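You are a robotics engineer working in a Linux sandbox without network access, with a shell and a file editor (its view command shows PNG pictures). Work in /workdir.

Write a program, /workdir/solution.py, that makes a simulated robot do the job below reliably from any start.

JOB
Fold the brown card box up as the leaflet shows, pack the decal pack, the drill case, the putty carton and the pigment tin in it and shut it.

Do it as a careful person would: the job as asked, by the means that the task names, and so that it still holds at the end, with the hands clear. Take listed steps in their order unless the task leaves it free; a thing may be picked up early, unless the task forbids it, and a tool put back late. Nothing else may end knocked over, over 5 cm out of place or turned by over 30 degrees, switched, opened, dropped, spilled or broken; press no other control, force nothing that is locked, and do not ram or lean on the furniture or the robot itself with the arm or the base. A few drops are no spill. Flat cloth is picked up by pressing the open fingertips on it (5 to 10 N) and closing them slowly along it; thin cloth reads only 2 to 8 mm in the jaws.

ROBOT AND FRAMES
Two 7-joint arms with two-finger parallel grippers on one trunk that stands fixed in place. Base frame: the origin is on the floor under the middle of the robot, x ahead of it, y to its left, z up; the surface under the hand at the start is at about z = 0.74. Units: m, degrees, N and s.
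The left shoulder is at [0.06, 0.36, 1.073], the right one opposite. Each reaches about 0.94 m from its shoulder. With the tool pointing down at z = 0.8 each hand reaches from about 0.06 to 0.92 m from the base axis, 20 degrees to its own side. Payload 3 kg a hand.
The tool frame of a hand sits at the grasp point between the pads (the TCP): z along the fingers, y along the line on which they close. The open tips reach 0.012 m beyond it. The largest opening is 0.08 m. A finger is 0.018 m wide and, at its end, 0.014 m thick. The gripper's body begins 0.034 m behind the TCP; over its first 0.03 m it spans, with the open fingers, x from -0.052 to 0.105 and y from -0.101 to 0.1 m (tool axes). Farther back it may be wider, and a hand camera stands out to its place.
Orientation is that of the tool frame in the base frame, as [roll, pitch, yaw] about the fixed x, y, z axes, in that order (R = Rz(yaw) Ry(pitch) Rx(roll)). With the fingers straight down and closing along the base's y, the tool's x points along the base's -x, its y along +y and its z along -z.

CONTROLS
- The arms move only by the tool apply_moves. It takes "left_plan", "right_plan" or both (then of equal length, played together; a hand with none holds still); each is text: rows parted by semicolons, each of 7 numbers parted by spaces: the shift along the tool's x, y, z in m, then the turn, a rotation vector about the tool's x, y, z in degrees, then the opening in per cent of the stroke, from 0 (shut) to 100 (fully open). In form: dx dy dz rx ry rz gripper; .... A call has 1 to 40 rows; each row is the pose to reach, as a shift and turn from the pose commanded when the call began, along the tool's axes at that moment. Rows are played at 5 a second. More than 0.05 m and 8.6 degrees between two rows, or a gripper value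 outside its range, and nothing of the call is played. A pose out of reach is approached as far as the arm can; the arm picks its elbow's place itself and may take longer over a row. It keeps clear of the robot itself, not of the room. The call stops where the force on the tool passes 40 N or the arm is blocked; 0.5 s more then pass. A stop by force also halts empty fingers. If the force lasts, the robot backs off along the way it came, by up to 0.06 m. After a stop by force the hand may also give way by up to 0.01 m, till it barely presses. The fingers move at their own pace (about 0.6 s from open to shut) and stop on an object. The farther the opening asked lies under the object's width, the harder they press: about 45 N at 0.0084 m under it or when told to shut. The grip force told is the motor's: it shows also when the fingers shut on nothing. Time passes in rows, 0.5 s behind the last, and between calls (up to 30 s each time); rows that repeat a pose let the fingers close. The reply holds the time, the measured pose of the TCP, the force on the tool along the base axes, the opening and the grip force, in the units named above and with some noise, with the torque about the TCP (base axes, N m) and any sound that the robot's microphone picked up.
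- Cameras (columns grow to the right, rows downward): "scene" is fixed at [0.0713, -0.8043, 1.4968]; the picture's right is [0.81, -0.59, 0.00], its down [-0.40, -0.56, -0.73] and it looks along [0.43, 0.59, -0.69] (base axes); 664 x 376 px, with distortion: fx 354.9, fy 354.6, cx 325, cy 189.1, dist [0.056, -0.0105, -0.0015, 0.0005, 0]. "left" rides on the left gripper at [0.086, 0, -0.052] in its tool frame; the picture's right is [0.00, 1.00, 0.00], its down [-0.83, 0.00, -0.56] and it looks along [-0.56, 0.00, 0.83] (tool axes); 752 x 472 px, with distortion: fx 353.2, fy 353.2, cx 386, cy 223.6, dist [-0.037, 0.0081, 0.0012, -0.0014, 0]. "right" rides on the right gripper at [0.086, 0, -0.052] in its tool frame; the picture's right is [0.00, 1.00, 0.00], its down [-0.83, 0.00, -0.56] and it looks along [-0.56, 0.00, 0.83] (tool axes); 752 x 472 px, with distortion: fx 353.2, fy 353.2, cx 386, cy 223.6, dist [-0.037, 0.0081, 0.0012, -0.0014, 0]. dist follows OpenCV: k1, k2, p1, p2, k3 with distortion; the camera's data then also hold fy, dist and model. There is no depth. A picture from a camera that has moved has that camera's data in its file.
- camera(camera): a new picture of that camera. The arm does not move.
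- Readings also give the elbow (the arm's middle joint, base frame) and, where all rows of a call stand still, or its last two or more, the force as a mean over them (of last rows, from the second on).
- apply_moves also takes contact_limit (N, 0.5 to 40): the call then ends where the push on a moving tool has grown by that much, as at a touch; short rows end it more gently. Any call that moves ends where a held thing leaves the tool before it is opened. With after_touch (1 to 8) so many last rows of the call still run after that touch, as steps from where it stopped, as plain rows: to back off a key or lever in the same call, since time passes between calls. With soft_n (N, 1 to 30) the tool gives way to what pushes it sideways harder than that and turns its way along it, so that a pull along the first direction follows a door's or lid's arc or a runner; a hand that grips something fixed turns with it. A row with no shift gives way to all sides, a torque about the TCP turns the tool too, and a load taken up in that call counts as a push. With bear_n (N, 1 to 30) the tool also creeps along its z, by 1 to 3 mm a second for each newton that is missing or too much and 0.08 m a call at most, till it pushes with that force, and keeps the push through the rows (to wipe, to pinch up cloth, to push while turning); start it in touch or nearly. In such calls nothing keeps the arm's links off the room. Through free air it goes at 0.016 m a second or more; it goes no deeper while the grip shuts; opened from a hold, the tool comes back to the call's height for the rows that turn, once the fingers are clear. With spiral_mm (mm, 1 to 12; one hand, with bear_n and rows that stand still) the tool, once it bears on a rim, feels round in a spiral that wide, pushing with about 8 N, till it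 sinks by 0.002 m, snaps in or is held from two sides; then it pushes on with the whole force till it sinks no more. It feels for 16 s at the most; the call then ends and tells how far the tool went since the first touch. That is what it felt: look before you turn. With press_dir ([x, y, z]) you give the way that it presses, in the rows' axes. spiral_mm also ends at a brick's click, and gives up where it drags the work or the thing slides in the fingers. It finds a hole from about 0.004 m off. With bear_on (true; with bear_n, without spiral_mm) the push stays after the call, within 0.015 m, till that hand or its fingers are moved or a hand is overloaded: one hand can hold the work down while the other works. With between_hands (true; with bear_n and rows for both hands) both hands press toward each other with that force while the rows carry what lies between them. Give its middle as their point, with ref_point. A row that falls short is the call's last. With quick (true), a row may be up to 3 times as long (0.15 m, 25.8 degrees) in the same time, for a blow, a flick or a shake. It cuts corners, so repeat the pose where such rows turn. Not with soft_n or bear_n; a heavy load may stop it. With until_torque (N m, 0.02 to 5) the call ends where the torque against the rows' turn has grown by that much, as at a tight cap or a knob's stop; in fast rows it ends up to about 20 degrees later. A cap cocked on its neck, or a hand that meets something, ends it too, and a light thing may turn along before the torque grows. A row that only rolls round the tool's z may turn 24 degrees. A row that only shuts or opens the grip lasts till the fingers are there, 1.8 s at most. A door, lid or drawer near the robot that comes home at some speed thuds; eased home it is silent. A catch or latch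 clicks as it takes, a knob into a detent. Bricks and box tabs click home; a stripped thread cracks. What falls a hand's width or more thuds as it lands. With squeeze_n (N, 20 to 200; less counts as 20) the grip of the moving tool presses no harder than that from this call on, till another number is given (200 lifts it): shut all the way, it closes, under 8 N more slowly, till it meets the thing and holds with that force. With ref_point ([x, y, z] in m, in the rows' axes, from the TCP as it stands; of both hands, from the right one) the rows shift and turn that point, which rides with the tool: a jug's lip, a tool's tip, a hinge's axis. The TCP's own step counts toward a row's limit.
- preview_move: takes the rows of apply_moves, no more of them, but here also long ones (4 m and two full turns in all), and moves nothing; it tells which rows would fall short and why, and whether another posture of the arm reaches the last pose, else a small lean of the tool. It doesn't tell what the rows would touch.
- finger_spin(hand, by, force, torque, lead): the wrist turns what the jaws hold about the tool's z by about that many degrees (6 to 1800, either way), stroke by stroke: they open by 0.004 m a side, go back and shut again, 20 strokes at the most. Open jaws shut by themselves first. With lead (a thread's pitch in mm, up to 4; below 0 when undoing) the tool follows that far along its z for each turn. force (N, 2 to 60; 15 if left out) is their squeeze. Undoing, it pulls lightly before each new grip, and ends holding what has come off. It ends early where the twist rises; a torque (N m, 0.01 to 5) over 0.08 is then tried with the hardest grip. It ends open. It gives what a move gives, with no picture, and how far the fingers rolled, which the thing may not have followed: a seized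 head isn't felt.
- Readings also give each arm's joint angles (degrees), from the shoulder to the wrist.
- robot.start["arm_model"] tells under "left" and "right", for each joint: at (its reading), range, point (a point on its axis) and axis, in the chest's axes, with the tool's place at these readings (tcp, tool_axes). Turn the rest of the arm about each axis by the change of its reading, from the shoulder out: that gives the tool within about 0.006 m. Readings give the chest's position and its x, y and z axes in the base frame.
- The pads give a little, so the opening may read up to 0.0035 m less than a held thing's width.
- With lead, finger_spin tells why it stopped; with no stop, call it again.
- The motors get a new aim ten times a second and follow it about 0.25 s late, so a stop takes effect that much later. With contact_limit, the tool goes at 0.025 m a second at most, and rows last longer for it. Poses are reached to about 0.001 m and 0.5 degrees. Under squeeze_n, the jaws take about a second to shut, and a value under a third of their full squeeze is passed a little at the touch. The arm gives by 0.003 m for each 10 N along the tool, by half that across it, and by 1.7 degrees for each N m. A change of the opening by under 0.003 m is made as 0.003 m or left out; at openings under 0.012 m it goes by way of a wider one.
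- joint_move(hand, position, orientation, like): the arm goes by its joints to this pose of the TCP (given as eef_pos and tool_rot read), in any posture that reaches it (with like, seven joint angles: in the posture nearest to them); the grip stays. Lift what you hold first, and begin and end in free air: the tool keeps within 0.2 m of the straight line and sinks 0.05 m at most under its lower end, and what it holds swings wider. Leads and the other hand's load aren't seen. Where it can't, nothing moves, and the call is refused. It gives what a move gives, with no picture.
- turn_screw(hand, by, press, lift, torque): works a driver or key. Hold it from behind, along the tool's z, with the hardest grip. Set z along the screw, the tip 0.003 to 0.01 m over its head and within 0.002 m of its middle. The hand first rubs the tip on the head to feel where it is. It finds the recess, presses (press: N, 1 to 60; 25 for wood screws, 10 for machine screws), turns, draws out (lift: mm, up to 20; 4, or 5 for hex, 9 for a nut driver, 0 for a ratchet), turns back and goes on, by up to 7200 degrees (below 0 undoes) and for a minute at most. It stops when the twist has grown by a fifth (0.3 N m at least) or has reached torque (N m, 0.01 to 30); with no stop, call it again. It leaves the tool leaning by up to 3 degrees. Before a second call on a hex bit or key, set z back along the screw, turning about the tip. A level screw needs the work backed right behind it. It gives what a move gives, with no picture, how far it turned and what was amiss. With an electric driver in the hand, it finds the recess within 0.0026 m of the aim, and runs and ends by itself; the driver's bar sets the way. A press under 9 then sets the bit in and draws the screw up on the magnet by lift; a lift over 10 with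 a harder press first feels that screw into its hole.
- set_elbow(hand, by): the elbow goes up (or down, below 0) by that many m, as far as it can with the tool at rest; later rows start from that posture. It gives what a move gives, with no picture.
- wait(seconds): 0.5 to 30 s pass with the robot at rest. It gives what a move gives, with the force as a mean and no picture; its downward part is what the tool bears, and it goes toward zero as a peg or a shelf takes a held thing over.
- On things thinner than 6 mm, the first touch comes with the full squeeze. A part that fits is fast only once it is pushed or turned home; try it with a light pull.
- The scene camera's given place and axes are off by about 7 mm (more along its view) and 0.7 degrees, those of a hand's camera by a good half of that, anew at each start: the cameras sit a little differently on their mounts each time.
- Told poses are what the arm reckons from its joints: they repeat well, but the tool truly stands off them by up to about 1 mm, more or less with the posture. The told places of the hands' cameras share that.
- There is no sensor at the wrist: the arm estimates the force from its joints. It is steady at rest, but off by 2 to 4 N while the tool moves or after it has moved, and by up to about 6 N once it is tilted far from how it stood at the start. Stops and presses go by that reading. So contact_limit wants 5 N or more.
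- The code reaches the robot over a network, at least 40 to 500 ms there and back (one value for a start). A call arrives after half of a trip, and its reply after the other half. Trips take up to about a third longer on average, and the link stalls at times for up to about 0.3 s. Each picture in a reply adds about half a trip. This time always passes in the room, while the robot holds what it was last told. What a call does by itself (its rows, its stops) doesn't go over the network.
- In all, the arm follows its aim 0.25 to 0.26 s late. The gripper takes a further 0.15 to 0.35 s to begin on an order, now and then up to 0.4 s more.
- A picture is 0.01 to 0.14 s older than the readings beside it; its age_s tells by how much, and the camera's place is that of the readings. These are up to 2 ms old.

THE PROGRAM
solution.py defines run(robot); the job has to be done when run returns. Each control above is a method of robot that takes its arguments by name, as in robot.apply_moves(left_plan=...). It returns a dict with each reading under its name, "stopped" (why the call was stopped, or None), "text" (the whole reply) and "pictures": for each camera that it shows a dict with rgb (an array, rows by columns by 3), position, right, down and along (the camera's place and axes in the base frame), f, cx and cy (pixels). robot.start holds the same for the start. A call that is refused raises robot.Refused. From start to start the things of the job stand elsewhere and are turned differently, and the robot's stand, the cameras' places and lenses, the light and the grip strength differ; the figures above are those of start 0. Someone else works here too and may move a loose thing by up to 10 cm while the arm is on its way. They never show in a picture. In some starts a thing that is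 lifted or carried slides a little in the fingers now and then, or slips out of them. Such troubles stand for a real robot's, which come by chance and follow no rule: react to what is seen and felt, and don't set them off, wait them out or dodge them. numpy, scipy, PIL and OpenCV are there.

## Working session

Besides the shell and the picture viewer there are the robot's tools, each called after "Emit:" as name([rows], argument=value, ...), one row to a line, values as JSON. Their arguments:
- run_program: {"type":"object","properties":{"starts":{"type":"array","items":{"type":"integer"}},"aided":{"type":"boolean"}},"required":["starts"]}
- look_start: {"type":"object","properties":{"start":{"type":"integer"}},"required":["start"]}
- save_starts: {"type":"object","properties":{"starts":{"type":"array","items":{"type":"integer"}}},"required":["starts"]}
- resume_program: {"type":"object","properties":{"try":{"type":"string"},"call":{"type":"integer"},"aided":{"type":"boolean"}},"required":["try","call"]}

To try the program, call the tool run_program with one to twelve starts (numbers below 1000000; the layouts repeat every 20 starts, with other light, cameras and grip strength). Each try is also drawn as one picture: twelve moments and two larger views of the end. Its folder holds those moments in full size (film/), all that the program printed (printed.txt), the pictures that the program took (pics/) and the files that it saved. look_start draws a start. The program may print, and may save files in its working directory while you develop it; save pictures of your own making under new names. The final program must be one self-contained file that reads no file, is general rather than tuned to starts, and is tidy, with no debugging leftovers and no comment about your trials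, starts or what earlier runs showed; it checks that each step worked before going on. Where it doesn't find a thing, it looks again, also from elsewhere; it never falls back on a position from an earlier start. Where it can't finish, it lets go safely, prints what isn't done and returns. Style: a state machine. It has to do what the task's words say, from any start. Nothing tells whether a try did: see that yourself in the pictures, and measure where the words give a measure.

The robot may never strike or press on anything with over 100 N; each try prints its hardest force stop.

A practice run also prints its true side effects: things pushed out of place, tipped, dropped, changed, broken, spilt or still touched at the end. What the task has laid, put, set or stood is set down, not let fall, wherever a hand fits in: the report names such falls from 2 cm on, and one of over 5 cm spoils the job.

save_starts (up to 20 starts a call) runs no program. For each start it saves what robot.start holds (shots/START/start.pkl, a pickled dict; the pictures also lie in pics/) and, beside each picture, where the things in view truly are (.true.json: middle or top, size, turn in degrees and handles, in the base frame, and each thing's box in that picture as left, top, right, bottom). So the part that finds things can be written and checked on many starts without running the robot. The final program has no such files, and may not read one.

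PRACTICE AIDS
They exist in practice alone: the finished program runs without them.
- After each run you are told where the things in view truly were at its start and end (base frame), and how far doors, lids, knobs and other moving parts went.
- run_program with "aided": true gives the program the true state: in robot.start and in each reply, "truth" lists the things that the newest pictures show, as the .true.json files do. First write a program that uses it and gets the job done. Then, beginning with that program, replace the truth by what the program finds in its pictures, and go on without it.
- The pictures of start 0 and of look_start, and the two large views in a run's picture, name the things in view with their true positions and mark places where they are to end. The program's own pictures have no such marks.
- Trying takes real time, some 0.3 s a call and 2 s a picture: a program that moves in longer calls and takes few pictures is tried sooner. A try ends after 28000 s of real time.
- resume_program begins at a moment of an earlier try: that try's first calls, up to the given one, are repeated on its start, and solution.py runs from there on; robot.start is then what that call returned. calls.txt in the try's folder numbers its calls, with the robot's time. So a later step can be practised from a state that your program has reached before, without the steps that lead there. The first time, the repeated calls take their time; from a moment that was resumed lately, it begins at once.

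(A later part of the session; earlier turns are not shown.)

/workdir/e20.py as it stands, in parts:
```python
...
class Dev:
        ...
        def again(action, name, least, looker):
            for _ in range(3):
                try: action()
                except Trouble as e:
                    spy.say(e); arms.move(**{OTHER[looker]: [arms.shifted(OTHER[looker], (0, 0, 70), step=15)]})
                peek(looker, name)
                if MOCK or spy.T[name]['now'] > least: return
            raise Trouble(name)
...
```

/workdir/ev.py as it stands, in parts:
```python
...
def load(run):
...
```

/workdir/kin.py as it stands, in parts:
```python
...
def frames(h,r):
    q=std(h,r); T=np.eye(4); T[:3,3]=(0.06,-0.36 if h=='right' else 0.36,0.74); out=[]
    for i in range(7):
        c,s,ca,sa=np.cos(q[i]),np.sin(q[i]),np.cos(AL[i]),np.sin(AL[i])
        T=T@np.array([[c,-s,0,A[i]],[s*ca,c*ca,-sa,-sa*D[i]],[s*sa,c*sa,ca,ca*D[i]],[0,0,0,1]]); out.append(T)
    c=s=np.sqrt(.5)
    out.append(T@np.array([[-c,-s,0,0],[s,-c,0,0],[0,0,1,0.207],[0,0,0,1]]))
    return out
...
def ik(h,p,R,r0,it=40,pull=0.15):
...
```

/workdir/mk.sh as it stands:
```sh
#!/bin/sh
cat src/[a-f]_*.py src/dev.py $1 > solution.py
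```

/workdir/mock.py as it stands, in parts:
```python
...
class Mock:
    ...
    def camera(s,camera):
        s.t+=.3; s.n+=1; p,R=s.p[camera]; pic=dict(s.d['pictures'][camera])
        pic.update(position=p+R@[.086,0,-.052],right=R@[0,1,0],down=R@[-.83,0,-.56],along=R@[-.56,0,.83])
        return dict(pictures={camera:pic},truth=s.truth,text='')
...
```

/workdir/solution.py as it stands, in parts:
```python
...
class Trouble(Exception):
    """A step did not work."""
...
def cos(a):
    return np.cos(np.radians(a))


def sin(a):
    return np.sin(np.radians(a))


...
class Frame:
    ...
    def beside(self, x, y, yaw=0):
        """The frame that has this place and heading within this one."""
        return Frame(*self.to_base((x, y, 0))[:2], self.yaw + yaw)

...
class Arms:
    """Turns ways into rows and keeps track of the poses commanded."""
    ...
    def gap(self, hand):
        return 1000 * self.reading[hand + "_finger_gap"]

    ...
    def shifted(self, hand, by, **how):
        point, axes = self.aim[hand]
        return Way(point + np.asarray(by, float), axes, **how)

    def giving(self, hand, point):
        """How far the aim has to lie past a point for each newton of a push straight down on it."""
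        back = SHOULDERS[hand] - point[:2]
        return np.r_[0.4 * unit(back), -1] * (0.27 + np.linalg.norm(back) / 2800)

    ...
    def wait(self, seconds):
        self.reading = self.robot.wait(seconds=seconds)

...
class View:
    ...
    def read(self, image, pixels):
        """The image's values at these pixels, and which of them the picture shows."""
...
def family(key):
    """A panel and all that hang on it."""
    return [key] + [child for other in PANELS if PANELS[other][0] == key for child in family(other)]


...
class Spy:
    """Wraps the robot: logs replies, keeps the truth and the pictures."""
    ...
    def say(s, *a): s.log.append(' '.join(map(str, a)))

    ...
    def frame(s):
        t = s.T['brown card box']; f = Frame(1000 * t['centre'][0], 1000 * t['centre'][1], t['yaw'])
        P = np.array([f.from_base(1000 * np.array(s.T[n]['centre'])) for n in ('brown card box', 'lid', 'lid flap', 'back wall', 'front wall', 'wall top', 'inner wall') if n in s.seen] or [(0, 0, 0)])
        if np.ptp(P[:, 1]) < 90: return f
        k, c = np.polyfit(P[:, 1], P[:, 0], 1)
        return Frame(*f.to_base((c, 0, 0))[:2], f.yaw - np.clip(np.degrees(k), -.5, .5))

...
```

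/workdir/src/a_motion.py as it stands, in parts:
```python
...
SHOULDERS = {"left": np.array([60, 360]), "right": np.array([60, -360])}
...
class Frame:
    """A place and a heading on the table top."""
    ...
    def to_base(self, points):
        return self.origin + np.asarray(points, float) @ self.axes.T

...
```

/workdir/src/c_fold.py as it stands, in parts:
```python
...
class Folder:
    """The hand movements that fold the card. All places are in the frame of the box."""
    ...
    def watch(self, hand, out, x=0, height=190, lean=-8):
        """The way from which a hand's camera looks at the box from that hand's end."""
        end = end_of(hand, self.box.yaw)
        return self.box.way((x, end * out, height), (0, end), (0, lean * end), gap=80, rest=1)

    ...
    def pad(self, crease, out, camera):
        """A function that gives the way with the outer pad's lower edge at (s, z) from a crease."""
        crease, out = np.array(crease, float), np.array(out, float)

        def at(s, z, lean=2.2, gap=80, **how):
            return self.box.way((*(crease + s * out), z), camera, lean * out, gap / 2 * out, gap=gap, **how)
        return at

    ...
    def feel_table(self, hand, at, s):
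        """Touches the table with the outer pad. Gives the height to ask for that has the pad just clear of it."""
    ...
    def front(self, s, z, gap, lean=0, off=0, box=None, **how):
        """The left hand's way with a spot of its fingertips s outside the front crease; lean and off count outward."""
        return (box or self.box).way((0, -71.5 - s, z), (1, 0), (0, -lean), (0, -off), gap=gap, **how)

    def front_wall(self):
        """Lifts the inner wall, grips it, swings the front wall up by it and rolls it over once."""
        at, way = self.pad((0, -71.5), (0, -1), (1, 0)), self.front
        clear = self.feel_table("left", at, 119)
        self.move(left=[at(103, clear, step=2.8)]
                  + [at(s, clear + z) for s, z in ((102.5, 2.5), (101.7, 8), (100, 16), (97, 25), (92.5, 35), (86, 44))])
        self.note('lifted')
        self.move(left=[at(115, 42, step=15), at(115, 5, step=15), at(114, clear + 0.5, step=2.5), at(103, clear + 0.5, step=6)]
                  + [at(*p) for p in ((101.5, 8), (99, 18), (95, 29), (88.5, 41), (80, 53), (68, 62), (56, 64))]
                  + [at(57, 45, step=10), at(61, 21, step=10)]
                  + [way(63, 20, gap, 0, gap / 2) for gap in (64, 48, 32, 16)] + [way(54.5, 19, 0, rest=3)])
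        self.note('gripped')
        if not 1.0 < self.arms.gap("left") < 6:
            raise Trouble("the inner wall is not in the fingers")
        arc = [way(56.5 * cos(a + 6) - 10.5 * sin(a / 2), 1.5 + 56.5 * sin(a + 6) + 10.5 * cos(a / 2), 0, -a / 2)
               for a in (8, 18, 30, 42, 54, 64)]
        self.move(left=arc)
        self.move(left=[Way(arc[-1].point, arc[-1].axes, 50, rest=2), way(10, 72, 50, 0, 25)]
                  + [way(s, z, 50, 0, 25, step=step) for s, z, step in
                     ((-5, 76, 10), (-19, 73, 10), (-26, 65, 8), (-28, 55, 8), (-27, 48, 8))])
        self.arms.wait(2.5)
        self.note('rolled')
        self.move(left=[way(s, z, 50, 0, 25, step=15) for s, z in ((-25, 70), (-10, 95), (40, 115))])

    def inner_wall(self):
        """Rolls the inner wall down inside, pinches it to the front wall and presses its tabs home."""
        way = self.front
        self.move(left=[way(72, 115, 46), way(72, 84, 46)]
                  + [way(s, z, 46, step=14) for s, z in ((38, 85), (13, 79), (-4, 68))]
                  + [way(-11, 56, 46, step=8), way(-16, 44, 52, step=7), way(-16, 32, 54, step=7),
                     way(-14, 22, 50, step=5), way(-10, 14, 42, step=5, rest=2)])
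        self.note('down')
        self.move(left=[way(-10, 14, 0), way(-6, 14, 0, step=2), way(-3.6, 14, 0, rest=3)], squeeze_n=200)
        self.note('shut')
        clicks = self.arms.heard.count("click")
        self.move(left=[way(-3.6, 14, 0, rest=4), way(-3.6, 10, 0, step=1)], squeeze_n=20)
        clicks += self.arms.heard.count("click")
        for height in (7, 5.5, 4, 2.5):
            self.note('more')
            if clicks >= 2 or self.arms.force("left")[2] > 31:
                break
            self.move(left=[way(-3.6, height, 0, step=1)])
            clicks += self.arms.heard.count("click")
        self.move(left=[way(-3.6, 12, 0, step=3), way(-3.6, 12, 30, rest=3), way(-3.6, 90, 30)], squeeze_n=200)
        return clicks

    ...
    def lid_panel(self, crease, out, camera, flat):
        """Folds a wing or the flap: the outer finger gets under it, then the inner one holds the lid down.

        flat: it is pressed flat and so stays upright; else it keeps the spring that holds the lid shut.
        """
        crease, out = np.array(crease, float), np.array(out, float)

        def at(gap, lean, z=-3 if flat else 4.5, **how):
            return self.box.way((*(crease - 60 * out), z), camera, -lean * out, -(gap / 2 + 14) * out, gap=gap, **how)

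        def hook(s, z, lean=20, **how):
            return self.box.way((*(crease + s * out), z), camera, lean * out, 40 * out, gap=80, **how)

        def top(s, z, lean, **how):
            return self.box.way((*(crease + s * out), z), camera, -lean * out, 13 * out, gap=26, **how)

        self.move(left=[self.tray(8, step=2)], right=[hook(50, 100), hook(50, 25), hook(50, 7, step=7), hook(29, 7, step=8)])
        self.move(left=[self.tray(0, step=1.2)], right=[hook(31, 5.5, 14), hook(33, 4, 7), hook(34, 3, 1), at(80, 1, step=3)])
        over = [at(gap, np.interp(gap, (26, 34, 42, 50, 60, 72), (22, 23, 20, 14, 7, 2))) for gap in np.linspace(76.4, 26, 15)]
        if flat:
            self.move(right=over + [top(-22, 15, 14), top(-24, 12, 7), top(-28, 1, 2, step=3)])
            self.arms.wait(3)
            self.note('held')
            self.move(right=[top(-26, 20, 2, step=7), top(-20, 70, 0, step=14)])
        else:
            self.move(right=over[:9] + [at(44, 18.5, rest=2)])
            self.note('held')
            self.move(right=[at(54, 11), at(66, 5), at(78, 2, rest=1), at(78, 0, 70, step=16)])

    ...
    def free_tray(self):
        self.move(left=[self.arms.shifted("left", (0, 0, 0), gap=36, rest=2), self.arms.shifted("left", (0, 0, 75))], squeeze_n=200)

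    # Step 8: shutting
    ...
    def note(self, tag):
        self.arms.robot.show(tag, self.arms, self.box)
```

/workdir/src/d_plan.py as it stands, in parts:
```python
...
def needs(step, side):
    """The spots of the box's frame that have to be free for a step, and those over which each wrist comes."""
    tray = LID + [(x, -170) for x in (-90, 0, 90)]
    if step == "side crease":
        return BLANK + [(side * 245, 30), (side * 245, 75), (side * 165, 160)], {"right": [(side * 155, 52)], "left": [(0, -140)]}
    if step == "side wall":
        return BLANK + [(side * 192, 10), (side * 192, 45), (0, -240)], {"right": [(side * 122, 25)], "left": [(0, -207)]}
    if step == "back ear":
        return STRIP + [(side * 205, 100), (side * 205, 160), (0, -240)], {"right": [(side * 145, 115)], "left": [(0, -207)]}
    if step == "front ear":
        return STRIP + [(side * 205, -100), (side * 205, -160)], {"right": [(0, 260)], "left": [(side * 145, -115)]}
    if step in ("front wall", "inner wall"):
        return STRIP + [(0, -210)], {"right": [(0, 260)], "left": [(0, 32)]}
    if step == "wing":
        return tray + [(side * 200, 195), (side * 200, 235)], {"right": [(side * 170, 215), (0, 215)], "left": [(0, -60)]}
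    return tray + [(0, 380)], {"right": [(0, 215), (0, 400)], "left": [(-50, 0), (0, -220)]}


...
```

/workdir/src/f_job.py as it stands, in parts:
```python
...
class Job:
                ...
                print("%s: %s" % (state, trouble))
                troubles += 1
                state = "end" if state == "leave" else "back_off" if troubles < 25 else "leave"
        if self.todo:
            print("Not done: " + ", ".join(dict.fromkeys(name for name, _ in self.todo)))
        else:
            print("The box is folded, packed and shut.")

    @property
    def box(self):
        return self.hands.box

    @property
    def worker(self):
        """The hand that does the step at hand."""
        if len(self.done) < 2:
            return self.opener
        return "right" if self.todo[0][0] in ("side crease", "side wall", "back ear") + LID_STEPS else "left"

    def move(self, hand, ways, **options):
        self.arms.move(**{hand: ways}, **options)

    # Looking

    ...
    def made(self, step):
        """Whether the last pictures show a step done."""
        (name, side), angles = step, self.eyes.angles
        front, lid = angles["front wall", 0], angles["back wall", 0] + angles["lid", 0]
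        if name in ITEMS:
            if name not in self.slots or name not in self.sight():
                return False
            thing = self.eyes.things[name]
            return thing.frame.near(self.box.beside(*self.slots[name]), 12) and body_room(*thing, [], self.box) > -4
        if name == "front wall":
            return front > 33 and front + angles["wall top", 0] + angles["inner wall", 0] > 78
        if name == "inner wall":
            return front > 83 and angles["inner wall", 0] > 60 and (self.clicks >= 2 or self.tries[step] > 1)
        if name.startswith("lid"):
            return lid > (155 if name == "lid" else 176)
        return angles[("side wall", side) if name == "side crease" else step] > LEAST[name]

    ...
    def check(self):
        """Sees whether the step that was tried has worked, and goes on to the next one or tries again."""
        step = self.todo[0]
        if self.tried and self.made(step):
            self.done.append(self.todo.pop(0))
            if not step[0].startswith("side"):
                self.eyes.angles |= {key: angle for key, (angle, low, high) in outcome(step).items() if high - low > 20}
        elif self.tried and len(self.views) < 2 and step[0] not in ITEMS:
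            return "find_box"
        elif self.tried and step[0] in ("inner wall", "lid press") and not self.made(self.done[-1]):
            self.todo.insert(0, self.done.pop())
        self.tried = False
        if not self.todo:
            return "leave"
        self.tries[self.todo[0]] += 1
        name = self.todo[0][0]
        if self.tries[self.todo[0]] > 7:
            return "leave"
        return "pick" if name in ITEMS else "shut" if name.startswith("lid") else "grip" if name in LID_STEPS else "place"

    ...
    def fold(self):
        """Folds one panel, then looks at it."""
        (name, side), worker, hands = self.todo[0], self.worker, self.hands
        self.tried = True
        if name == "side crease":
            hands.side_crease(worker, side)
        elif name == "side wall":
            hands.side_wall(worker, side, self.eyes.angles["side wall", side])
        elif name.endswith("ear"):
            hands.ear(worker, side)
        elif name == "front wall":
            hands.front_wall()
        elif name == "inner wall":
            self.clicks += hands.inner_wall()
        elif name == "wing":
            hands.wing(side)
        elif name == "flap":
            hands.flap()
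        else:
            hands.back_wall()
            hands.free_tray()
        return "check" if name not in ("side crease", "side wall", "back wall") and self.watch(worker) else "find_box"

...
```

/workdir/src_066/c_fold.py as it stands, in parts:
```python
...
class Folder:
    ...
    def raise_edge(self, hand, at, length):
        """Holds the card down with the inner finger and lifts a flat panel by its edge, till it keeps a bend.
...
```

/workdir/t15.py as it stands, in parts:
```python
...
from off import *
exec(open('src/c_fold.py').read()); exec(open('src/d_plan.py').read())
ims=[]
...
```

```bash
cd /workdir && cp -r src src_073 && python3 - <<'E'
import re
p='src/c_fold.py'; s=open(p).read()
a=s.index('    def front_wall(self):'); b=s.index('    def inner_wall(self):')
new='''    def raise_edge(self):
        """Gives the flat inner wall a first bend: the outer pad bears against its edge and lifts it."""
        at = self.pad((0, -71.5), (0, -1), (1, 0))
        clear = self.feel_table("left", at, 119)
        self.move(left=[at(103, clear, step=2.8)]
                  + [at(s, clear + z) for s, z in ((102.5, 2.5), (101.7, 8), (100, 16), (97, 25), (92.5, 35), (87, 42))])
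        self.note('lifted')
        self.move(left=[at(116, 42, step=15)])

    def front_wall(self, angle, slope):
        """Pushes the inner wall up, grips it, swings the front wall up by it and rolls it over once.

        angle, slope: how steeply the front wall and the inner wall stand to begin with.
        """
        def pushing(slope, back=0, up=0, **how):
            lean, reach = np.interp(slope, (30, 60), (2.2, 15)), np.interp(slope, (45, 75), (18, 31))
            return way(53.3 * cos(angle) + 56.5 * cos(slope) - reach * sin(lean) + 1.5 + back,
                       1.5 + 53.3 * sin(angle) + 56.5 * sin(slope) - reach * cos(lean) + up, 80, lean, 40, **how)

        def gripping(angle, lean, reach, gap=0, off=0, **how):
            return way(56.5 * cos(angle + 6) + reach * sin(lean), 1.5 + 56.5 * sin(angle + 6) + reach * cos(lean), gap, lean, off, **how)

        way, first = self.front, np.clip(slope - 8, 20, 60)
        if slope < 28:
            self.raise_edge()
        else:
            self.move(left=[pushing(first, 10, 80)])
        angle = min(angle + 5, 55)
        self.move(left=[pushing(first, 10, step=15), pushing(first, step=6)] + [pushing(a) for a in np.linspace(first, 75, 10)[1:]])
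        self.note('pushed')
        self.move(left=[gripping(angle, 15, 18, gap - 16, gap / 2 - 2) for gap in (80, 64, 48, 32, 16)] + [gripping(angle, 15, 18, rest=3)])
        self.note('gripped')
        if not 1.0 < self.arms.gap("left") < 6:
            raise Trouble("the inner wall is not in the fingers")
        self.move(left=[gripping(*pose, 21) for pose in np.linspace((angle, 15), (64, -29), 7)[1:]], roughly=True)
        self.note('swung')
        self.move(left=[self.arms.shifted("left", (0, 0, 0), gap=50, rest=2), way(10, 72, 50, 0, 25)]
                  + [way(s, z, 50, 0, 25, step=step) for s, z, step in
                     ((-5, 76, 10), (-19, 73, 10), (-26, 65, 8), (-28, 55, 8), (-27, 48, 8))])
        self.arms.wait(2.5)
        self.note('rolled')
        self.move(left=[way(s, z, 50, 0, 25, step=15) for s, z in ((-25, 70), (-10, 95), (40, 115))])

'''
open(p,'w').write(s[:a]+new+s[b:])
p='src/f_job.py'; s=open(p).read()
s=s.replace('''            hands.front_wall()
''','''            hands.front_wall(self.eyes.angles["front wall", 0], self.slope)
''')
s=s.replace('''    def move(self, hand, ways, **options):
        self.arms.move(**{hand: ways}, **options)
''','''    @property
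    def slope(self):
        """How steeply the inner wall stands."""
        return sum(self.eyes.angles[key] for key in family(("front wall", 0)))

    def move(self, hand, ways, **options):
        self.arms.move(**{hand: ways}, **options)
''')
s=s.replace('''front > 33 and front + angles["wall top", 0] + angles["inner wall", 0] > 78''','front > 33 and self.slope > 78')
s=s.replace('(155 if name == "lid" else 176)','(155 if name == "lid" else 173)')
open(p,'w').write(s)
E
cat > e28.py <<'E'

OFF = (0, 0, 0)
def run(robot):
    spy = Spy(robot); arms = Arms(spy); h = Folder(arms)
    spy.camera(camera='left'); spy.camera(camera='right')
    h.box = spy.frame().beside(*OFF); h.note('start')
    F, T, I = (spy.T[n]['now'] for n in ('front wall', 'wall top', 'inner wall'))
    try:
        h.front_wall(F, F + T + I); h.move(left=[h.watch('left', 70)]); h.note('rest')
        h.inner_wall(); h.note('inner')
        h.move(left=[h.front(-3.6, 75, 0), h.front(-3.6, 60, 0, step=5)]); h.note('over')
        for z in (54, 50, 46, 43): h.move(left=[h.front(-3.6, z, 0, step=2, rest=2)]); h.note('press'); spy.say(spy.T['wall top']['now'], spy.T['inner wall']['now'])
        h.move(left=[h.front(-3.6, 80, 0)]); arms.wait(10); spy.camera(camera='left'); spy.say(spy.T['wall top']['now'], spy.T['inner wall']['now'])
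    except Trouble as e: spy.say('!!', e); h.note('trouble')
    print('\n'.join(spy.log))
E
./mk.sh e28.py; python3 lint.py solution.py | grep -v 'unused local\|in top'
```

```text
unused globals ['Job', '_', 'outline_of', 'run']
unused method Job run
unused method Spy save
unread attrs []
longest line 211 lines 1719
```

Emit:
resume_program(try="runs/073_start44", call=120, aided=true)

```text
start 44: the program crashed; ended at 263 s after 2 calls; force stops 1, the hardest at 40 N; side effects: swap box lid is still touched; picture: runs/074_start44/film.png
truly, at the start (base frame, m): brown card box middle [0.448, -0.187, 0.741], turned 165.0 degrees; decal pack middle [0.62, 0.138, 0.756], turned -90.0 degrees; brown card box inside top [0.447, -0.189, 0.743], turned 165.0 degrees; drill case middle [0.559, 0.093, 0.756], turned -81.0 degrees; putty carton middle [0.689, 0.133, 0.757], turned -83.0 degrees; pigment tin middle [0.5, 0.154, 0.757], turned -86.0 degrees; supplies board middle [0.597, 0.126, 0.744], turned -86.0 degrees; brown card box back wall middle [0.423, -0.282, 0.741], turned to -0.0 degrees (shut 90.0, open 0.0); brown card box left back ear middle [0.537, -0.312, 0.741], turned to 0.0 degrees (shut 90.0, open 0.0); brown card box left side middle [0.562, -0.217, 0.741], turned to -0.0 degrees (shut 90.0, open 0.0); brown card box lid middle [0.399, -0.372, 0.741], turned to -0.0 degrees (shut 90.0, open 0.0); brown card box front wall middle [0.473, -0.092, 0.741], turned to -0.0 degrees (shut 90.0, open 0.0); brown card box right back ear middle [0.309, -0.251, 0.741], turned to 0.0 degrees (shut 90.0, open 0.0); brown card box right side middle [0.333, -0.157, 0.741], turned to -0.0 degrees (shut 90.0, open 0.0); brown card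 box left lid wing middle [0.502, -0.402, 0.741], turned to 0.0 degrees (shut 90.0, open 0.0); brown card box left front ear middle [0.587, -0.123, 0.741], turned to -0.0 degrees (shut 90.0, open 0.0)
truly, at the end (base frame, m): brown card box middle [0.488, -0.166, 0.742], turned -171.0 degrees; decal pack middle [0.62, 0.138, 0.756], turned -90.0 degrees; brown card box inside top [0.488, -0.167, 0.743], turned -171.0 degrees; drill case middle [0.559, 0.093, 0.756], turned -81.0 degrees; putty carton middle [0.689, 0.133, 0.757], turned -83.0 degrees; pigment tin middle [0.5, 0.154, 0.757], turned -86.0 degrees; brown card box lid middle [0.517, -0.354, 0.741], turned to 0.0 degrees (shut 90.0, open 0.0); brown card box lid flap middle [0.531, -0.442, 0.742], turned to 0.4 degrees (shut 90.0, open 0.0); brown card box back wall middle [0.503, -0.263, 0.741], turned to -0.0 degrees (shut 90.0, open 0.0); brown card box left lid wing middle [0.624, -0.341, 0.742], turned to 0.4 degrees (shut 90.0, open 0.0); brown card box right lid wing middle [0.412, -0.374, 0.742], turned to 0.4 degrees (shut 90.0, open 0.0); brown card box left back ear middle [0.562, -0.221, 0.77], turned to 94.1 degrees (shut 90.0, open 0.0); brown card box right back ear middle [0.436, -0.241, 0.769], turned to 93.8 degrees (shut 90.0, open 0.0); brown card box left front ear middle [0.541, -0.09, 0.77], turned to 94.0 degrees (shut 90.0, open 0.0); brown card box left side middle [0.58, -0.151, 0.768], turned to 85.2 degrees (shut 90.0, open 0.0); brown card box right front ear middle [0.415, -0.11, 0.769], turned to 93.8 degrees (shut 90.0, open 0.0)
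truly, parts that move: brown card box back wall turns from 90 (shut) to 0 (open) degrees: -0 at the start, -0.1 to 0.1 on the way, -0 at the end; brown card box left back ear turns from 90 (shut) to 0 (open) degrees: 0 at the start, -30.3 to 164.2 on the way, 94.1 at the end; brown card box left side turns from 90 (shut) to 0 (open) degrees: -0 at the start, -0 to 149.1 on the way, 85.2 at the end; brown card box lid turns from 90 (shut) to 0 (open) degrees: -0 at the start, -0.1 to 0.1 on the way, 0 at the end; brown card box front wall turns from 90 (shut) to 0 (open) degrees: -0 at the start, -0.2 to 0.6 on the way, 0.6 at the end; brown card box right back ear turns from 90 (shut) to 0 (open) degrees: 0 at the start, -44.9 to 163.3 on the way, 93.8 at the end; brown card box right side turns from 90 (shut) to 0 (open) degrees: -0 at the start, -0 to 153 on the way, 88.5 at the end; brown card box left lid wing turns from 90 (shut) to 0 (open) degrees: 0 at the start, 0 to 0.4 on the way, 0.4 at the end
Traceback (most recent call last):
  File "solution.py", line 1711, in run
    F, T, I = (spy.T[n]['now'] for n in ('front wall', 'wall top', 'inner wall'))
    ^^^^^^^
  File "solution.py", line 1711, in <genexpr>
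    F, T, I = (spy.T[n]['now'] for n in ('front wall', 'wall top', 'inner wall'))
               ~~~~~^^^
KeyError: 'front wall'
```

```bash
cd /workdir && sed -i "s/F, T, I = (spy.T\[n\]\['now'\] for/F, T, I = (spy.T.get(n, {}).get('now', 0) for/; s/spy.say(spy.T\['wall top'\]\['now'\], spy.T\['inner wall'\]\['now'\])/spy.say([spy.T.get(n, {}).get('now') for n in ('wall top', 'inner wall')])/" e28.py && sed -i "s/^    print('.n'.join(spy.log))/    finally: print('\\\\n'.join(spy.log))/" e28.py && tail -5 e28.py && ./mk.sh e28.py
```

```text
        h.move(left=[h.front(-3.6, 75, 0), h.front(-3.6, 60, 0, step=5)]); h.note('over')
        for z in (54, 50, 46, 43): h.move(left=[h.front(-3.6, z, 0, step=2, rest=2)]); h.note('press'); spy.say([spy.T.get(n, {}).get('now') for n in ('wall top', 'inner wall')])
        h.move(left=[h.front(-3.6, 80, 0)]); arms.wait(10); spy.camera(camera='left'); spy.say([spy.T.get(n, {}).get('now') for n in ('wall top', 'inner wall')])
    except Trouble as e: spy.say('!!', e); h.note('trouble')
    finally: print('\n'.join(spy.log))
```

Emit:
resume_program(try="runs/073_start44", call=120, aided=true)

```text
start 44: the program ran to its end; ended at 301 s after 15 calls; force stops 1, the hardest at 48 N; side effects: swap box inner is still touched; swap box lid is still touched; picture: runs/075_start44/film.png
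truly, at the start (base frame, m): brown card box middle [0.448, -0.187, 0.741], turned 165.0 degrees; decal pack middle [0.62, 0.138, 0.756], turned -90.0 degrees; brown card box inside top [0.447, -0.189, 0.743], turned 165.0 degrees; drill case middle [0.559, 0.093, 0.756], turned -81.0 degrees; putty carton middle [0.689, 0.133, 0.757], turned -83.0 degrees; pigment tin middle [0.5, 0.154, 0.757], turned -86.0 degrees; supplies board middle [0.597, 0.126, 0.744], turned -86.0 degrees; brown card box back wall middle [0.423, -0.282, 0.741], turned to -0.0 degrees (shut 90.0, open 0.0); brown card box left back ear middle [0.537, -0.312, 0.741], turned to 0.0 degrees (shut 90.0, open 0.0); brown card box left side middle [0.562, -0.217, 0.741], turned to -0.0 degrees (shut 90.0, open 0.0); brown card box lid middle [0.399, -0.372, 0.741], turned to -0.0 degrees (shut 90.0, open 0.0); brown card box front wall middle [0.473, -0.092, 0.741], turned to -0.0 degrees (shut 90.0, open 0.0); brown card box right back ear middle [0.309, -0.251, 0.741], turned to 0.0 degrees (shut 90.0, open 0.0); brown card box right side middle [0.333, -0.157, 0.741], turned to -0.0 degrees (shut 90.0, open 0.0); brown card box left lid wing middle [0.502, -0.402, 0.741], turned to 0.0 degrees (shut 90.0, open 0.0); brown card box left front ear middle [0.587, -0.123, 0.741], turned to -0.0 degrees (shut 90.0, open 0.0)
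truly, at the end (base frame, m): brown card box middle [0.49, -0.17, 0.741], turned -171.0 degrees; decal pack middle [0.62, 0.138, 0.756], turned -90.0 degrees; brown card box inside top [0.49, -0.172, 0.743], turned -171.0 degrees; drill case middle [0.559, 0.093, 0.756], turned -81.0 degrees; putty carton middle [0.689, 0.133, 0.757], turned -83.0 degrees; pigment tin middle [0.5, 0.154, 0.757], turned -86.0 degrees; brown card box inner wall middle [0.48, -0.105, 0.805], turned to 8.5 degrees (shut 90.0, open 0.0); brown card box lid middle [0.518, -0.359, 0.741], turned to -0.0 degrees (shut 90.0, open 0.0); brown card box wall top middle [0.476, -0.079, 0.791], turned to 80.3 degrees (shut 90.0, open 0.0); brown card box front wall middle [0.477, -0.088, 0.765], turned to 63.9 degrees (shut 90.0, open 0.0); brown card box left front ear middle [0.542, -0.096, 0.769], turned to 94.5 degrees (shut 90.0, open 0.0); brown card box right front ear middle [0.418, -0.114, 0.768], turned to 94.1 degrees (shut 90.0, open 0.0); brown card box lid flap middle [0.531, -0.447, 0.742], turned to 0.4 degrees (shut 90.0, open 0.0); brown card box back wall middle [0.504, -0.267, 0.741], turned to -0.0 degrees (shut 90.0, open 0.0); brown card box left lid wing middle [0.624, -0.347, 0.742], turned to 0.4 degrees (shut 90.0, open 0.0); brown card box right lid wing middle [0.413, -0.379, 0.742], turned to 0.4 degrees (shut 90.0, open 0.0)
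truly, parts that move: brown card box back wall turns from 90 (shut) to 0 (open) degrees: -0 at the start, -0.2 to -0 on the way, -0 at the end; brown card box left back ear turns from 90 (shut) to 0 (open) degrees: 0 at the start, 0 to 94.1 on the way, 94.1 at the end; brown card box left side turns from 90 (shut) to 0 (open) degrees: -0 at the start, -0 to 90.1 on the way, 90.1 at the end; brown card box lid turns from 90 (shut) to 0 (open) degrees: -0 at the start, -0 to 0.1 on the way, -0 at the end; brown card box front wall turns from 90 (shut) to 0 (open) degrees: -0 at the start, -0.2 to 72.1 on the way, 63.9 at the end; brown card box right back ear turns from 90 (shut) to 0 (open) degrees: 0 at the start, 0 to 93.8 on the way, 93.7 at the end; brown card box right side turns from 90 (shut) to 0 (open) degrees: -0 at the start, -0 to 90.1 on the way, 90.1 at the end; brown card box left lid wing turns from 90 (shut) to 0 (open) degrees: 0 at the start, 0 to 0.4 on the way, 0.4 at the end
#2 262s start l[-42 -71 190] g80 F[-1 1 -1] r[-2 196 5] g79 F[-4 -2 24] S-=85 eb+=94 eb-=94 ef+=94 ef-=94 | box [0. 0. 0.] 
#4 268s lag -0.1 table 0.9 l[0 -151 3] g80 F[2 1 5]
#6 272s lifted l[-1 -121 46] g80 F[-1 -7 1] r[-1 199 5] g79 F[-3 3 24] F=2 T=31 I=18 | box [0.1 2. -0.1] 
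#8 277s pushed l[-1 -97 49] g80 F[4 -10 16] F=-0 T=58
#9 279s gripped l[-1 -131 32] g3 F[3 -2 7] T=67 I=9
#10 282s swung l[0 -82 74] g3 F[2 -5 1] F=57 T=58 I=5
#12 290s rolled l[0 -17 55] g50 F[2 -1 13] S+=90 S-=90 ef-=96 F=72 T=91 I=18
#14 295s rest l[0 -70 190] g80 F[0 -1 -2] ef-=92 T=50 I=7
   >> 15 ['stopped in row 26 (left hand): the force on the tool passed its limit at 48 N (the readings are from after the stop); the commande']
!! a move ended early (stopped in row 26 (left hand): the force on the tool passed its limit at 48 N (the readings are from after the stop))
#15 301s trouble l[-1 -56 56] g50 F[2 -3 1] r[-2 199 5] g80 F[0 -1 4] ef-=95 F=65 T=85 | box [-0.4 3.1 -0.1]
```

```bash
cd /workdir && python3 - <<'E'
import pickle,cv2,numpy as np
v=pickle.load(open('runs/073_start44/views.pkl','rb'))
a=[v[i]['rgb'][...,::-1] for i in (29,30)]
a=np.vstack([cv2.resize(np.uint8(np.clip(x*1.6,0,255))[200:],None,fx=1.6,fy=1.6,interpolation=cv2.INTER_CUBIC) for x in a]); cv2.imwrite('v/a.png',a)
E
ls runs/075_start44/film
```

```text
00_262s.png
01_262s.png
02_277s.png
03_277s.png
04_277s.png
05_277s.png
06_292s.png
07_292s.png
08_292s.png
09_292s.png
10_301s.png
11_301s.png
```

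View /workdir/v/a.png

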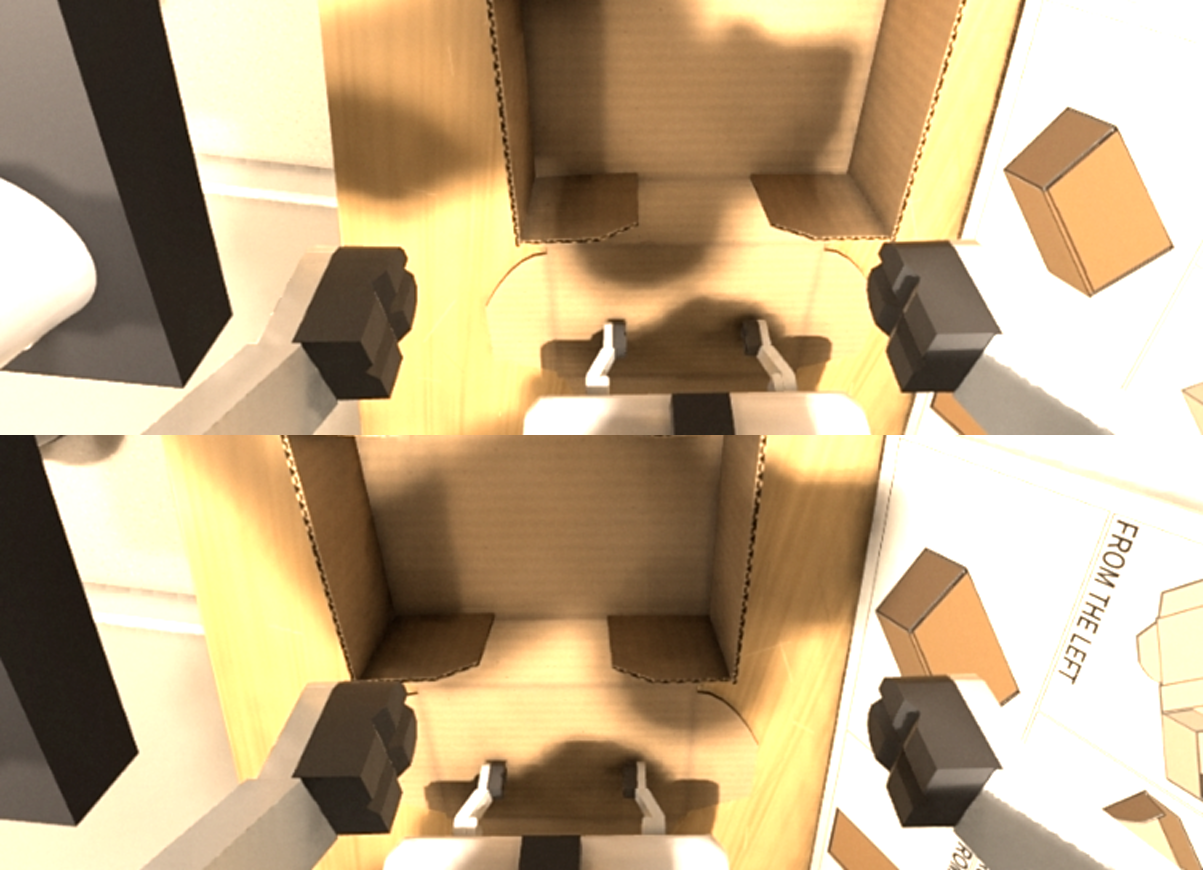

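```bash
cd /workdir && python3 - <<'E'
p='src/c_fold.py'; s=open(p).read()
a=s.index('        def pushing(slope, back=0'); b=s.index('    def inner_wall(self):')
new='''        def on_wall(front, slope, reach, lean, gap, off=0, out=1.5, up=0, **how):
            return self.front(53.3 * cos(front) + reach * cos(slope) + out, 1.5 + 53.3 * sin(front) + reach * sin(slope) + up,
                              gap, lean, off, **how)

        def pushing(slope, back=0, up=0, **how):
            lean, below = np.interp(slope, (30, 60), (2.2, 15)), np.interp(slope, (50, 75), (18, 22))
            return on_wall(angle, slope, 56.5, lean, 80, 40, 1.5 + back - below * sin(lean), up - below * cos(lean), **how)

        first = np.clip(slope - 8, 20, 60)
        if slope < 28:
            self.raise_edge()
            angle = 2
        else:
            self.move(left=[pushing(first, 10, 80)])
        self.move(left=[pushing(first, 10, step=15), pushing(first, step=6)] + [pushing(a) for a in np.linspace(first, 75, 10)[1:]])
        self.note('pushed')
        self.move(left=[on_wall(angle, 75, 34.5, 15, gap - 16, gap / 2 - 2) for gap in (80, 64, 48, 32, 16)]
                  + [on_wall(angle, 75, 34.5, 15, 0, rest=3)])
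        self.note('gripped')
        if not 1.0 < self.arms.gap("left") < 6:
            raise Trouble("the inner wall is not in the fingers")
        self.move(left=[on_wall(front, slope, 36, 90 - slope, 0) for front, slope in np.linspace((angle, 75), (87, 110), 9)[1:]])
        self.arms.wait(1.5)
        self.note('swung')
        self.move(left=[on_wall(87, 110, 36, lean, 50, off) for lean, off in ((-20, 0), (-14, 3), (-7, 13), (0, 24))]
                  + [on_wall(88, slope, 36, 0, 50, 25, 0) for slope in np.linspace(123, 192, 7)])
        self.arms.wait(2.5)
        self.note('rolled')
        self.move(left=[self.front(s, z, 50, 0, 25, step=15) for s, z in ((-30, 72), (-13, 98), (40, 115))])

'''
open(p,'w').write(s[:a]+new+s[b:])
E
sed -i 's/^OFF = .*/OFF = (0, -2, 0)/' e28.py; ./mk.sh e28.py
```

```text
(no output)
```

Emit:
resume_program(try="runs/073_start44", call=120, aided=true)

```text
start 44: the program ran to its end; ended at 334 s after 30 calls; force stops 0; side effects: swap box lid is still touched; picture: runs/076_start44/film.png
truly, at the start (base frame, m): brown card box middle [0.448, -0.187, 0.741], turned 165.0 degrees; decal pack middle [0.62, 0.138, 0.756], turned -90.0 degrees; brown card box inside top [0.447, -0.189, 0.743], turned 165.0 degrees; drill case middle [0.559, 0.093, 0.756], turned -81.0 degrees; putty carton middle [0.689, 0.133, 0.757], turned -83.0 degrees; pigment tin middle [0.5, 0.154, 0.757], turned -86.0 degrees; supplies board middle [0.597, 0.126, 0.744], turned -86.0 degrees; brown card box back wall middle [0.423, -0.282, 0.741], turned to -0.0 degrees (shut 90.0, open 0.0); brown card box left back ear middle [0.537, -0.312, 0.741], turned to 0.0 degrees (shut 90.0, open 0.0); brown card box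 left side middle [0.562, -0.217, 0.741], turned to -0.0 degrees (shut 90.0, open 0.0); brown card box lid middle [0.399, -0.372, 0.741], turned to -0.0 degrees (shut 90.0, open 0.0); brown card box front wall middle [0.473, -0.092, 0.741], turned to -0.0 degrees (shut 90.0, open 0.0); brown card box right back ear middle [0.309, -0.251, 0.741], turned to 0.0 degrees (shut 90.0, open 0.0); brown card box right side middle [0.333, -0.157, 0.741], turned to -0.0 degrees (shut 90.0, open 0.0); brown card box left lid wing middle [0.502, -0.402, 0.741], turned to 0.0 degrees (shut 90.0, open 0.0); brown card box left front ear middle [0.587, -0.123, 0.741], turned to -0.0 degrees (shut 90.0, open 0.0)
truly, at the end (base frame, m): brown card box middle [0.488, -0.168, 0.742], turned -171.0 degrees; decal pack middle [0.62, 0.138, 0.756], turned -90.0 degrees; brown card box inside top [0.488, -0.169, 0.743], turned -171.0 degrees; drill case middle [0.559, 0.093, 0.756], turned -81.0 degrees; putty carton middle [0.689, 0.133, 0.757], turned -83.0 degrees; pigment tin middle [0.5, 0.154, 0.757], turned -86.0 degrees; brown card box lid middle [0.517, -0.357, 0.741], turned to 0.1 degrees (shut 90.0, open 0.0); brown card box wall top middle [0.478, -0.1, 0.795], turned to 83.6 degrees (shut 90.0, open 0.0); brown card box inner wall middle [0.478, -0.104, 0.769], turned to 95.5 degrees (shut 90.0, open 0.0); brown card box front wall middle [0.477, -0.097, 0.768], turned to 89.5 degrees (shut 90.0, open 0.0); brown card box lid flap middle [0.53, -0.444, 0.742], turned to 0.4 degrees (shut 90.0, open 0.0); brown card box right front ear middle [0.416, -0.109, 0.768], turned to 89.6 degrees (shut 90.0, open 0.0); brown card box back wall middle [0.503, -0.265, 0.742], turned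 to -0.2 degrees (shut 90.0, open 0.0); brown card box left lid wing middle [0.623, -0.344, 0.742], turned to 0.4 degrees (shut 90.0, open 0.0); brown card box right lid wing middle [0.412, -0.376, 0.742], turned to 0.4 degrees (shut 90.0, open 0.0); brown card box right side middle [0.397, -0.181, 0.768], turned to 89.4 degrees (shut 90.0, open 0.0)
truly, parts that move: brown card box back wall turns from 90 (shut) to 0 (open) degrees: -0 at the start, -1.5 to 0.4 on the way, -0.2 at the end; brown card box left back ear turns from 90 (shut) to 0 (open) degrees: 0 at the start, 0 to 94.1 on the way, 94.1 at the end; brown card box left side turns from 90 (shut) to 0 (open) degrees: -0 at the start, -0 to 90.6 on the way, 90.6 at the end; brown card box lid turns from 90 (shut) to 0 (open) degrees: -0 at the start, -0 to 1.1 on the way, 0.1 at the end; brown card box front wall turns from 90 (shut) to 0 (open) degrees: -0 at the start, -0 to 90.6 on the way, 89.5 at the end; brown card box right back ear turns from 90 (shut) to 0 (open) degrees: 0 at the start, 0 to 93.8 on the way, 93.7 at the end; brown card box right side turns from 90 (shut) to 0 (open) degrees: -0 at the start, -0 to 90.5 on the way, 89.4 at the end; brown card box left lid wing turns from 90 (shut) to 0 (open) degrees: 0 at the start, 0 to 0.4 on the way, 0.4 at the end
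#2 262s start l[-42 -69 190] g80 F[-1 1 -1] r[-2 198 5] g79 F[-4 -2 24] S-=85 eb+=94 eb-=94 ef+=94 ef-=94 | box [-0. 2. 0.] 
#4 268s lag 0.6 table 0.9 l[0 -151 2] g80 F[5 -1 9]
#6 272s lifted l[-1 -121 45] g80 F[-1 -8 2] r[-1 200 5] g79 F[-2 1 24] T=27 I=20
#8 277s pushed l[0 -98 48] g80 F[-1 -4 3] T=42 I=32 | box [0.1 4. -0.1] 
#9 280s gripped l[0 -133 38] g3 F[-1 6 0] F=3 T=48 I=22
#11 284s swung l[0 -65 89] g3 F[0 -4 0] F=80 T=23 I=8
#13 291s rolled l[0 -12 53] g50 F[3 -1 10] S+=90 S-=91 F=77 T=83 I=28
#15 296s rest l[0 -70 190] g80 F[0 0 -2] F=42 T=46 I=13
#16 303s down l[0 -60 16] g42 F[0 3 1] ef+=91 ef-=92 F=90 T=98 I=53
#17 306s shut l[0 -65 17] g9 F[-2 8 4] ef-=90 T=71 I=110
#18 309s more l[0 -65 17] g9 F[2 5 12]
#19 310s more l[0 -65 17] g9 F[3 2 18] T=73 I=108
#20 311s more T=77 I=104
   >> 21 ['heard: click, click']
#21 312s more l[0 -65 16] g9 F[5 1 22] T=81 I=100
#22 315s inner l[0 -68 89] g30 F[1 1 -1]
#23 316s over l[0 -68 60] g0 F[1 2 1]
#24 318s press l[0 -68 57] g0 F[1 0 6]
[80.4, 98.7]
#25 320s press l[0 -67 57] g0 F[2 -3 12]
[80.4, 98.7]
#26 321s press l[0 -67 57] g0 F[4 -4 20]
[80.4, 98.7]
#27 322s press l[0 -67 56] g0 F[5 -6 26] T=83 I=96
[83.3, 95.9]
[83.6, 95.5]
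```

```bash
cd /workdir && sed -n 1,40p kin.py; grep -h -B1 -A1 "joint 1\|untwist" runs/07[0-3]_*/log.txt | cut -c1-140 | grep "untwist\|>>" | head -30
```

```text
import numpy as np
from scipy.spatial.transform import Rotation as Rot
A=[0,0,0,0.0825,-0.0825,0,0.088]; D=[0.333,0,0.316,0,0.384,0,0]; AL=np.radians([0,-90,90,90,-90,90,90])
LO=np.array([-164,-99,-164,6,-164,-33,-209.]); HI=np.array([164,99,164,174,164,179,119.])
def std(h,r):
    s=1 if h=='right' else -1
    return np.radians([s*r[0],r[1],s*r[2],-r[3],s*r[4],180-r[5],s*r[6]+45])
SG={h:np.array([s,1,s,-1,s,-1,s]) for h,s in(('right',1),('left',-1))}
def frames(h,r):
    q=std(h,r); T=np.eye(4); T[:3,3]=(0.06,-0.36 if h=='right' else 0.36,0.74); out=[]
    for i in range(7):
        c,s,ca,sa=np.cos(q[i]),np.sin(q[i]),np.cos(AL[i]),np.sin(AL[i])
        T=T@np.array([[c,-s,0,A[i]],[s*ca,c*ca,-sa,-sa*D[i]],[s*sa,c*sa,ca,ca*D[i]],[0,0,0,1]]); out.append(T)
    c=s=np.sqrt(.5)
    out.append(T@np.array([[-c,-s,0,0],[s,-c,0,0],[0,0,1,0.207],[0,0,0,1]]))
    return out
def fk(h,r):
    T=frames(h,r)[-1]; return T[:3,3],T[:3,:3]
def logm(R):
    w=np.array([R[2,1]-R[1,2],R[0,2]-R[2,0],R[1,0]-R[0,1]])/2; s=np.linalg.norm(w); c=(np.trace(R)-1)/2
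    if s<1e-9: return w
    return w*np.arctan2(s,c)/s
REST=np.array([0,0,0,110,0,70,-45.])
def ik(h,p,R,r0,it=40,pull=0.15):
    r=np.array(r0,float)
    for k in range(it):
        F=frames(h,r); T=F[-1]
        e=np.r_[p-T[:3,3],0.3*logm(R@T[:3,:3].T)]
        if k>3 and np.linalg.norm(e)<1e-4: break
        Z=np.array([f[:3,2] for f in F[:7]]); O=np.array([f[:3,3] for f in F[:7]])
        J=np.vstack([np.cross(Z,T[:3,3]-O).T,0.3*Z.T])*SG[h]
        u=(2*r-LO-HI)/(HI-LO)
        grad=-pull*(u**7*3+0.1*np.radians(r-REST)*np.array([0,0,1,0,1,0,0])) if k<it-15 else np.zeros(7)
        free=np.ones(7)
        for _ in range(3):
            Jf=J*free; Ji=Jf.T@np.linalg.inv(Jf@Jf.T+1e-5*np.eye(6))
            dq=Ji@e+free*(grad-Ji@(Jf@grad))
            bad=((r>=HI-1e-6)&(dq>0))|((r<=LO+1e-6)&(dq<0))
            if not bad.any(): break
            free[bad]=0
untwist right [  70   13  -83  145   13   30 -122] [  -6    1   -9  144  -12   31 -104]
untwist right [  74   31  -85  143   40   38 -141] [  -5    1  -10  145  -14   30 -103]
untwist right [ 70  12 -50 128   2  46 -73] [ 28   7  -9 128  -8  46 -65]
untwist right [  86   50  -85  136   55   54 -130] [ 11   3 -12 140 -12  36 -83]
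untwist right [  70    8  -84  145    2   30 -112] [  -7    0   -8  145  -13   31 -101]
untwist right [  75   35  -86  143   44   40 -142] [   4    0  -20  145  -14   31 -100]
untwist right [ 61  47 -89  68  39 137 -16] [ -3  18  18  72   3 123  17]
untwist right [ -71  -10   65  146    2   36 -103] [-10  -4   2 145 -12  37 -93]
untwist right [  66   13  -78  143   12   31 -120] [   0    2  -14  143  -12   31 -102]
untwist right [  72   37  -83  139   46   42 -144] [   0    3  -15  142  -11   31 -103]
untwist right [  71   32  -82  139   39   40 -140] [  -1    3  -12  141  -12   32 -103]
untwist right [-22 -29  60 156  25  43 -99] [ 34 -16  -2 157 -12  40 -71]
untwist right [ -6 -16  54 149  11  47 -46] [ 46 -10   0 150  -6  46 -32]
untwist left [-16 -15  65 146  11  46 -57] [ 48  -6  -1 146  -8  45 -43]
untwist left [ 144    9 -100  140    4   46  -56] [ 68  -2 -24 140  -9  46 -45]
untwist right [ -9 -12  47 149   3  44 -59] [ 38  -8  -1 149 -10  44 -49]
untwist right [-27 -29  60 156  25  45 -86] [ 29 -16  -1 157 -11  42 -58]
untwist right [ 112   40  -99  147   42   50 -115] [  9  -8   0 149 -12  39 -75]
untwist right [-44 -54  70 159  49  63 -88] [ 21 -22  -2 162 -10  45 -43]
untwist left [  3   5  33 138   6  31 -58] [ 21   5  16 138   9  31 -60]
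untwist right [ 45  -3 -43 146   9  35 -99] [  14   -2  -12  146   12   36 -101]
   >> 163 ['right hand out of reach, approached as far as the arm can: row 3 (row 3: joint 1, 3 at its end (1 is at the shoulder); short by 
   >> 164 ['right hand out of reach, approached as far as the arm can: row 6 (row 6: joint 1, 3 at its end (1 is at the shoulder); short by 
   >> 166 ['right hand out of reach, approached as far as the arm can: row 6 (row 6: joint 1, 3 at its end (1 is at the shoulder); short by 
untwist right [ 126   -4 -137  141  -19   35  -88] [  5   3 -16 141 -12  33 -93]
untwist right [  63   26  -71  134   28   38 -125] [ -3   7  -6 135 -11  35 -97]
untwist left [  3   8  36 136   0  30 -42] [ 30   7   8 136   8  30 -48]
untwist right [ 54 -10 -36 149 -21  43 -64] [ 19  -8   0 149 -12  41 -70]
```

```bash
cd /workdir && cat > t34.py <<'E'
from ev import *
import kin
class A: move=None
h=Folder(A())
for b in [(519,-209,182),(534,-211,186),(550,-200,185),(565,-200,185),(540,-200,196),(580,-200,190)]:
    box=h.box=Frame(*b); out=np.array([1,0.]); cr=np.array([87,215.])
    W=[h.watch('right',250,height=160)]+[box.way((*(cr+s*out),z),(0,1),l*out,40*out) for s,z,l in((50,100,20),(50,50,20),(50,7,20),(29,7,20),(34,3,1))]
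    q=np.array([0,5,0,140,0,35,-90.]); o=[]
    for w in W:
        q,e=kin.ik('right',w.point/1000,w.axes,q,it=80); wr=kin.frames('right',q)[4][:3,3]*1000
        # in-plane shoulder angle for this wrist place
        r=np.hypot(wr[0]-60,wr[1]+360); dz=wr[2]-1073; d=np.hypot(r,dz); a,c=np.hypot(316,82.5),np.hypot(384,82.5)
        j2=90-np.degrees(np.arctan2(dz,r)+np.arccos((a*a+d*d-c*c)/(2*a*d)))-np.degrees(np.arctan2(82.5,316))
        o.append('%.0f/%.0f'%(r,j2))
    print(b,round(np.linalg.norm(box.to_base((170,215,0))[:2]-SHOULDERS['right'])),o)
E
python3 t34.py
```

```text
(519, -209, 182) 305 ['385/3', '218/-3', '230/10', '240/21', '265/22', '296/23']
(534, -211, 186) 338 ['415/7', '303/2', '325/12', '322/21', '337/22', '376/26']
(550, -200, 185) 346 ['426/9', '308/3', '340/14', '333/22', '348/23', '385/27']
(565, -200, 185) 361 ['440/11', '313/4', '364/16', '348/23', '363/25', '397/28']
(540, -200, 196) 387 ['456/13', '331/6', '335/15', '327/23', '340/25', '383/27']
(580, -200, 190) 398 ['474/15', '331/7', '343/17', '340/25', '355/26', '399/28']
```

```bash
cd /workdir && python3 - <<'E'
p='src/c_fold.py'; s=open(p).read()
s=s.replace("np.linspace((angle, 75), (87, 110), 9)","np.linspace((angle, 75), (92, 110), 9)")
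s=s.replace("on_wall(87, 110, 36, lean, 50, off)","on_wall(90, 110, 36, lean, 50, off)")
s=s.replace("on_wall(88, slope, 36, 0, 50, 25, 0)","on_wall(90, slope, 36, 0, 50, 25, 0)")
s=s.replace("right=[hook(50, 100), hook(50, 25),","right=[hook(50, 55), hook(50, 25),")
s=s.replace('''        self.move(left=[self.arms.shifted("left", (0, 0, 0), gap=36, rest=2), self.arms.shifted("left", (0, 0, 75))], squeeze_n=200)
''','''        """Lets go of the front wall and presses on its top, so that the tabs sit deep again."""
        press = self.front(-3.6, 57, 0, -6, step=3, rest=3)
        press.point += 31 * self.arms.giving("left", press.point)
        self.move(left=[self.arms.shifted("left", (0, 0, 0), gap=36, rest=2), self.front(-3.6, 68, 36)], squeeze_n=200)
        self.move(left=[self.front(-3.6, 68, 0, -6, rest=4), self.front(-3.6, 60, 0, -6), press])
        self.note('seated')
        self.move(left=[self.front(-3.6, 62, 0, -6, step=5), self.front(-3.6, 110, 0)])
''')
open(p,'w').write(s)
p='src/d_plan.py'; s=open(p).read()
s=s.replace('"right": [(side * 170, 215), (0, 215)]','"right": [(side * 190, 215), (0, 215)]')
open(p,'w').write(s)
p='src/f_job.py'; s=open(p).read()
s=s.replace('''        elif self.tried and step[0] in ("inner wall", "lid press") and not self.made(self.done[-1]):
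            self.todo.insert(0, self.done.pop())
''','''        elif self.tried and (step[0] == "inner wall" and self.slope < 125 or step[0] == "lid press" and not self.made(self.done[-1])):
            self.todo.insert(0, self.done.pop())
''')
open(p,'w').write(s)
E
./mk.sh e27.py; python3 lint.py solution.py | grep -v 'unused local\|in top'
```

```text
unused globals ['_', 'outline_of', 'run']
unread attrs []
longest line 221 lines 1767
```

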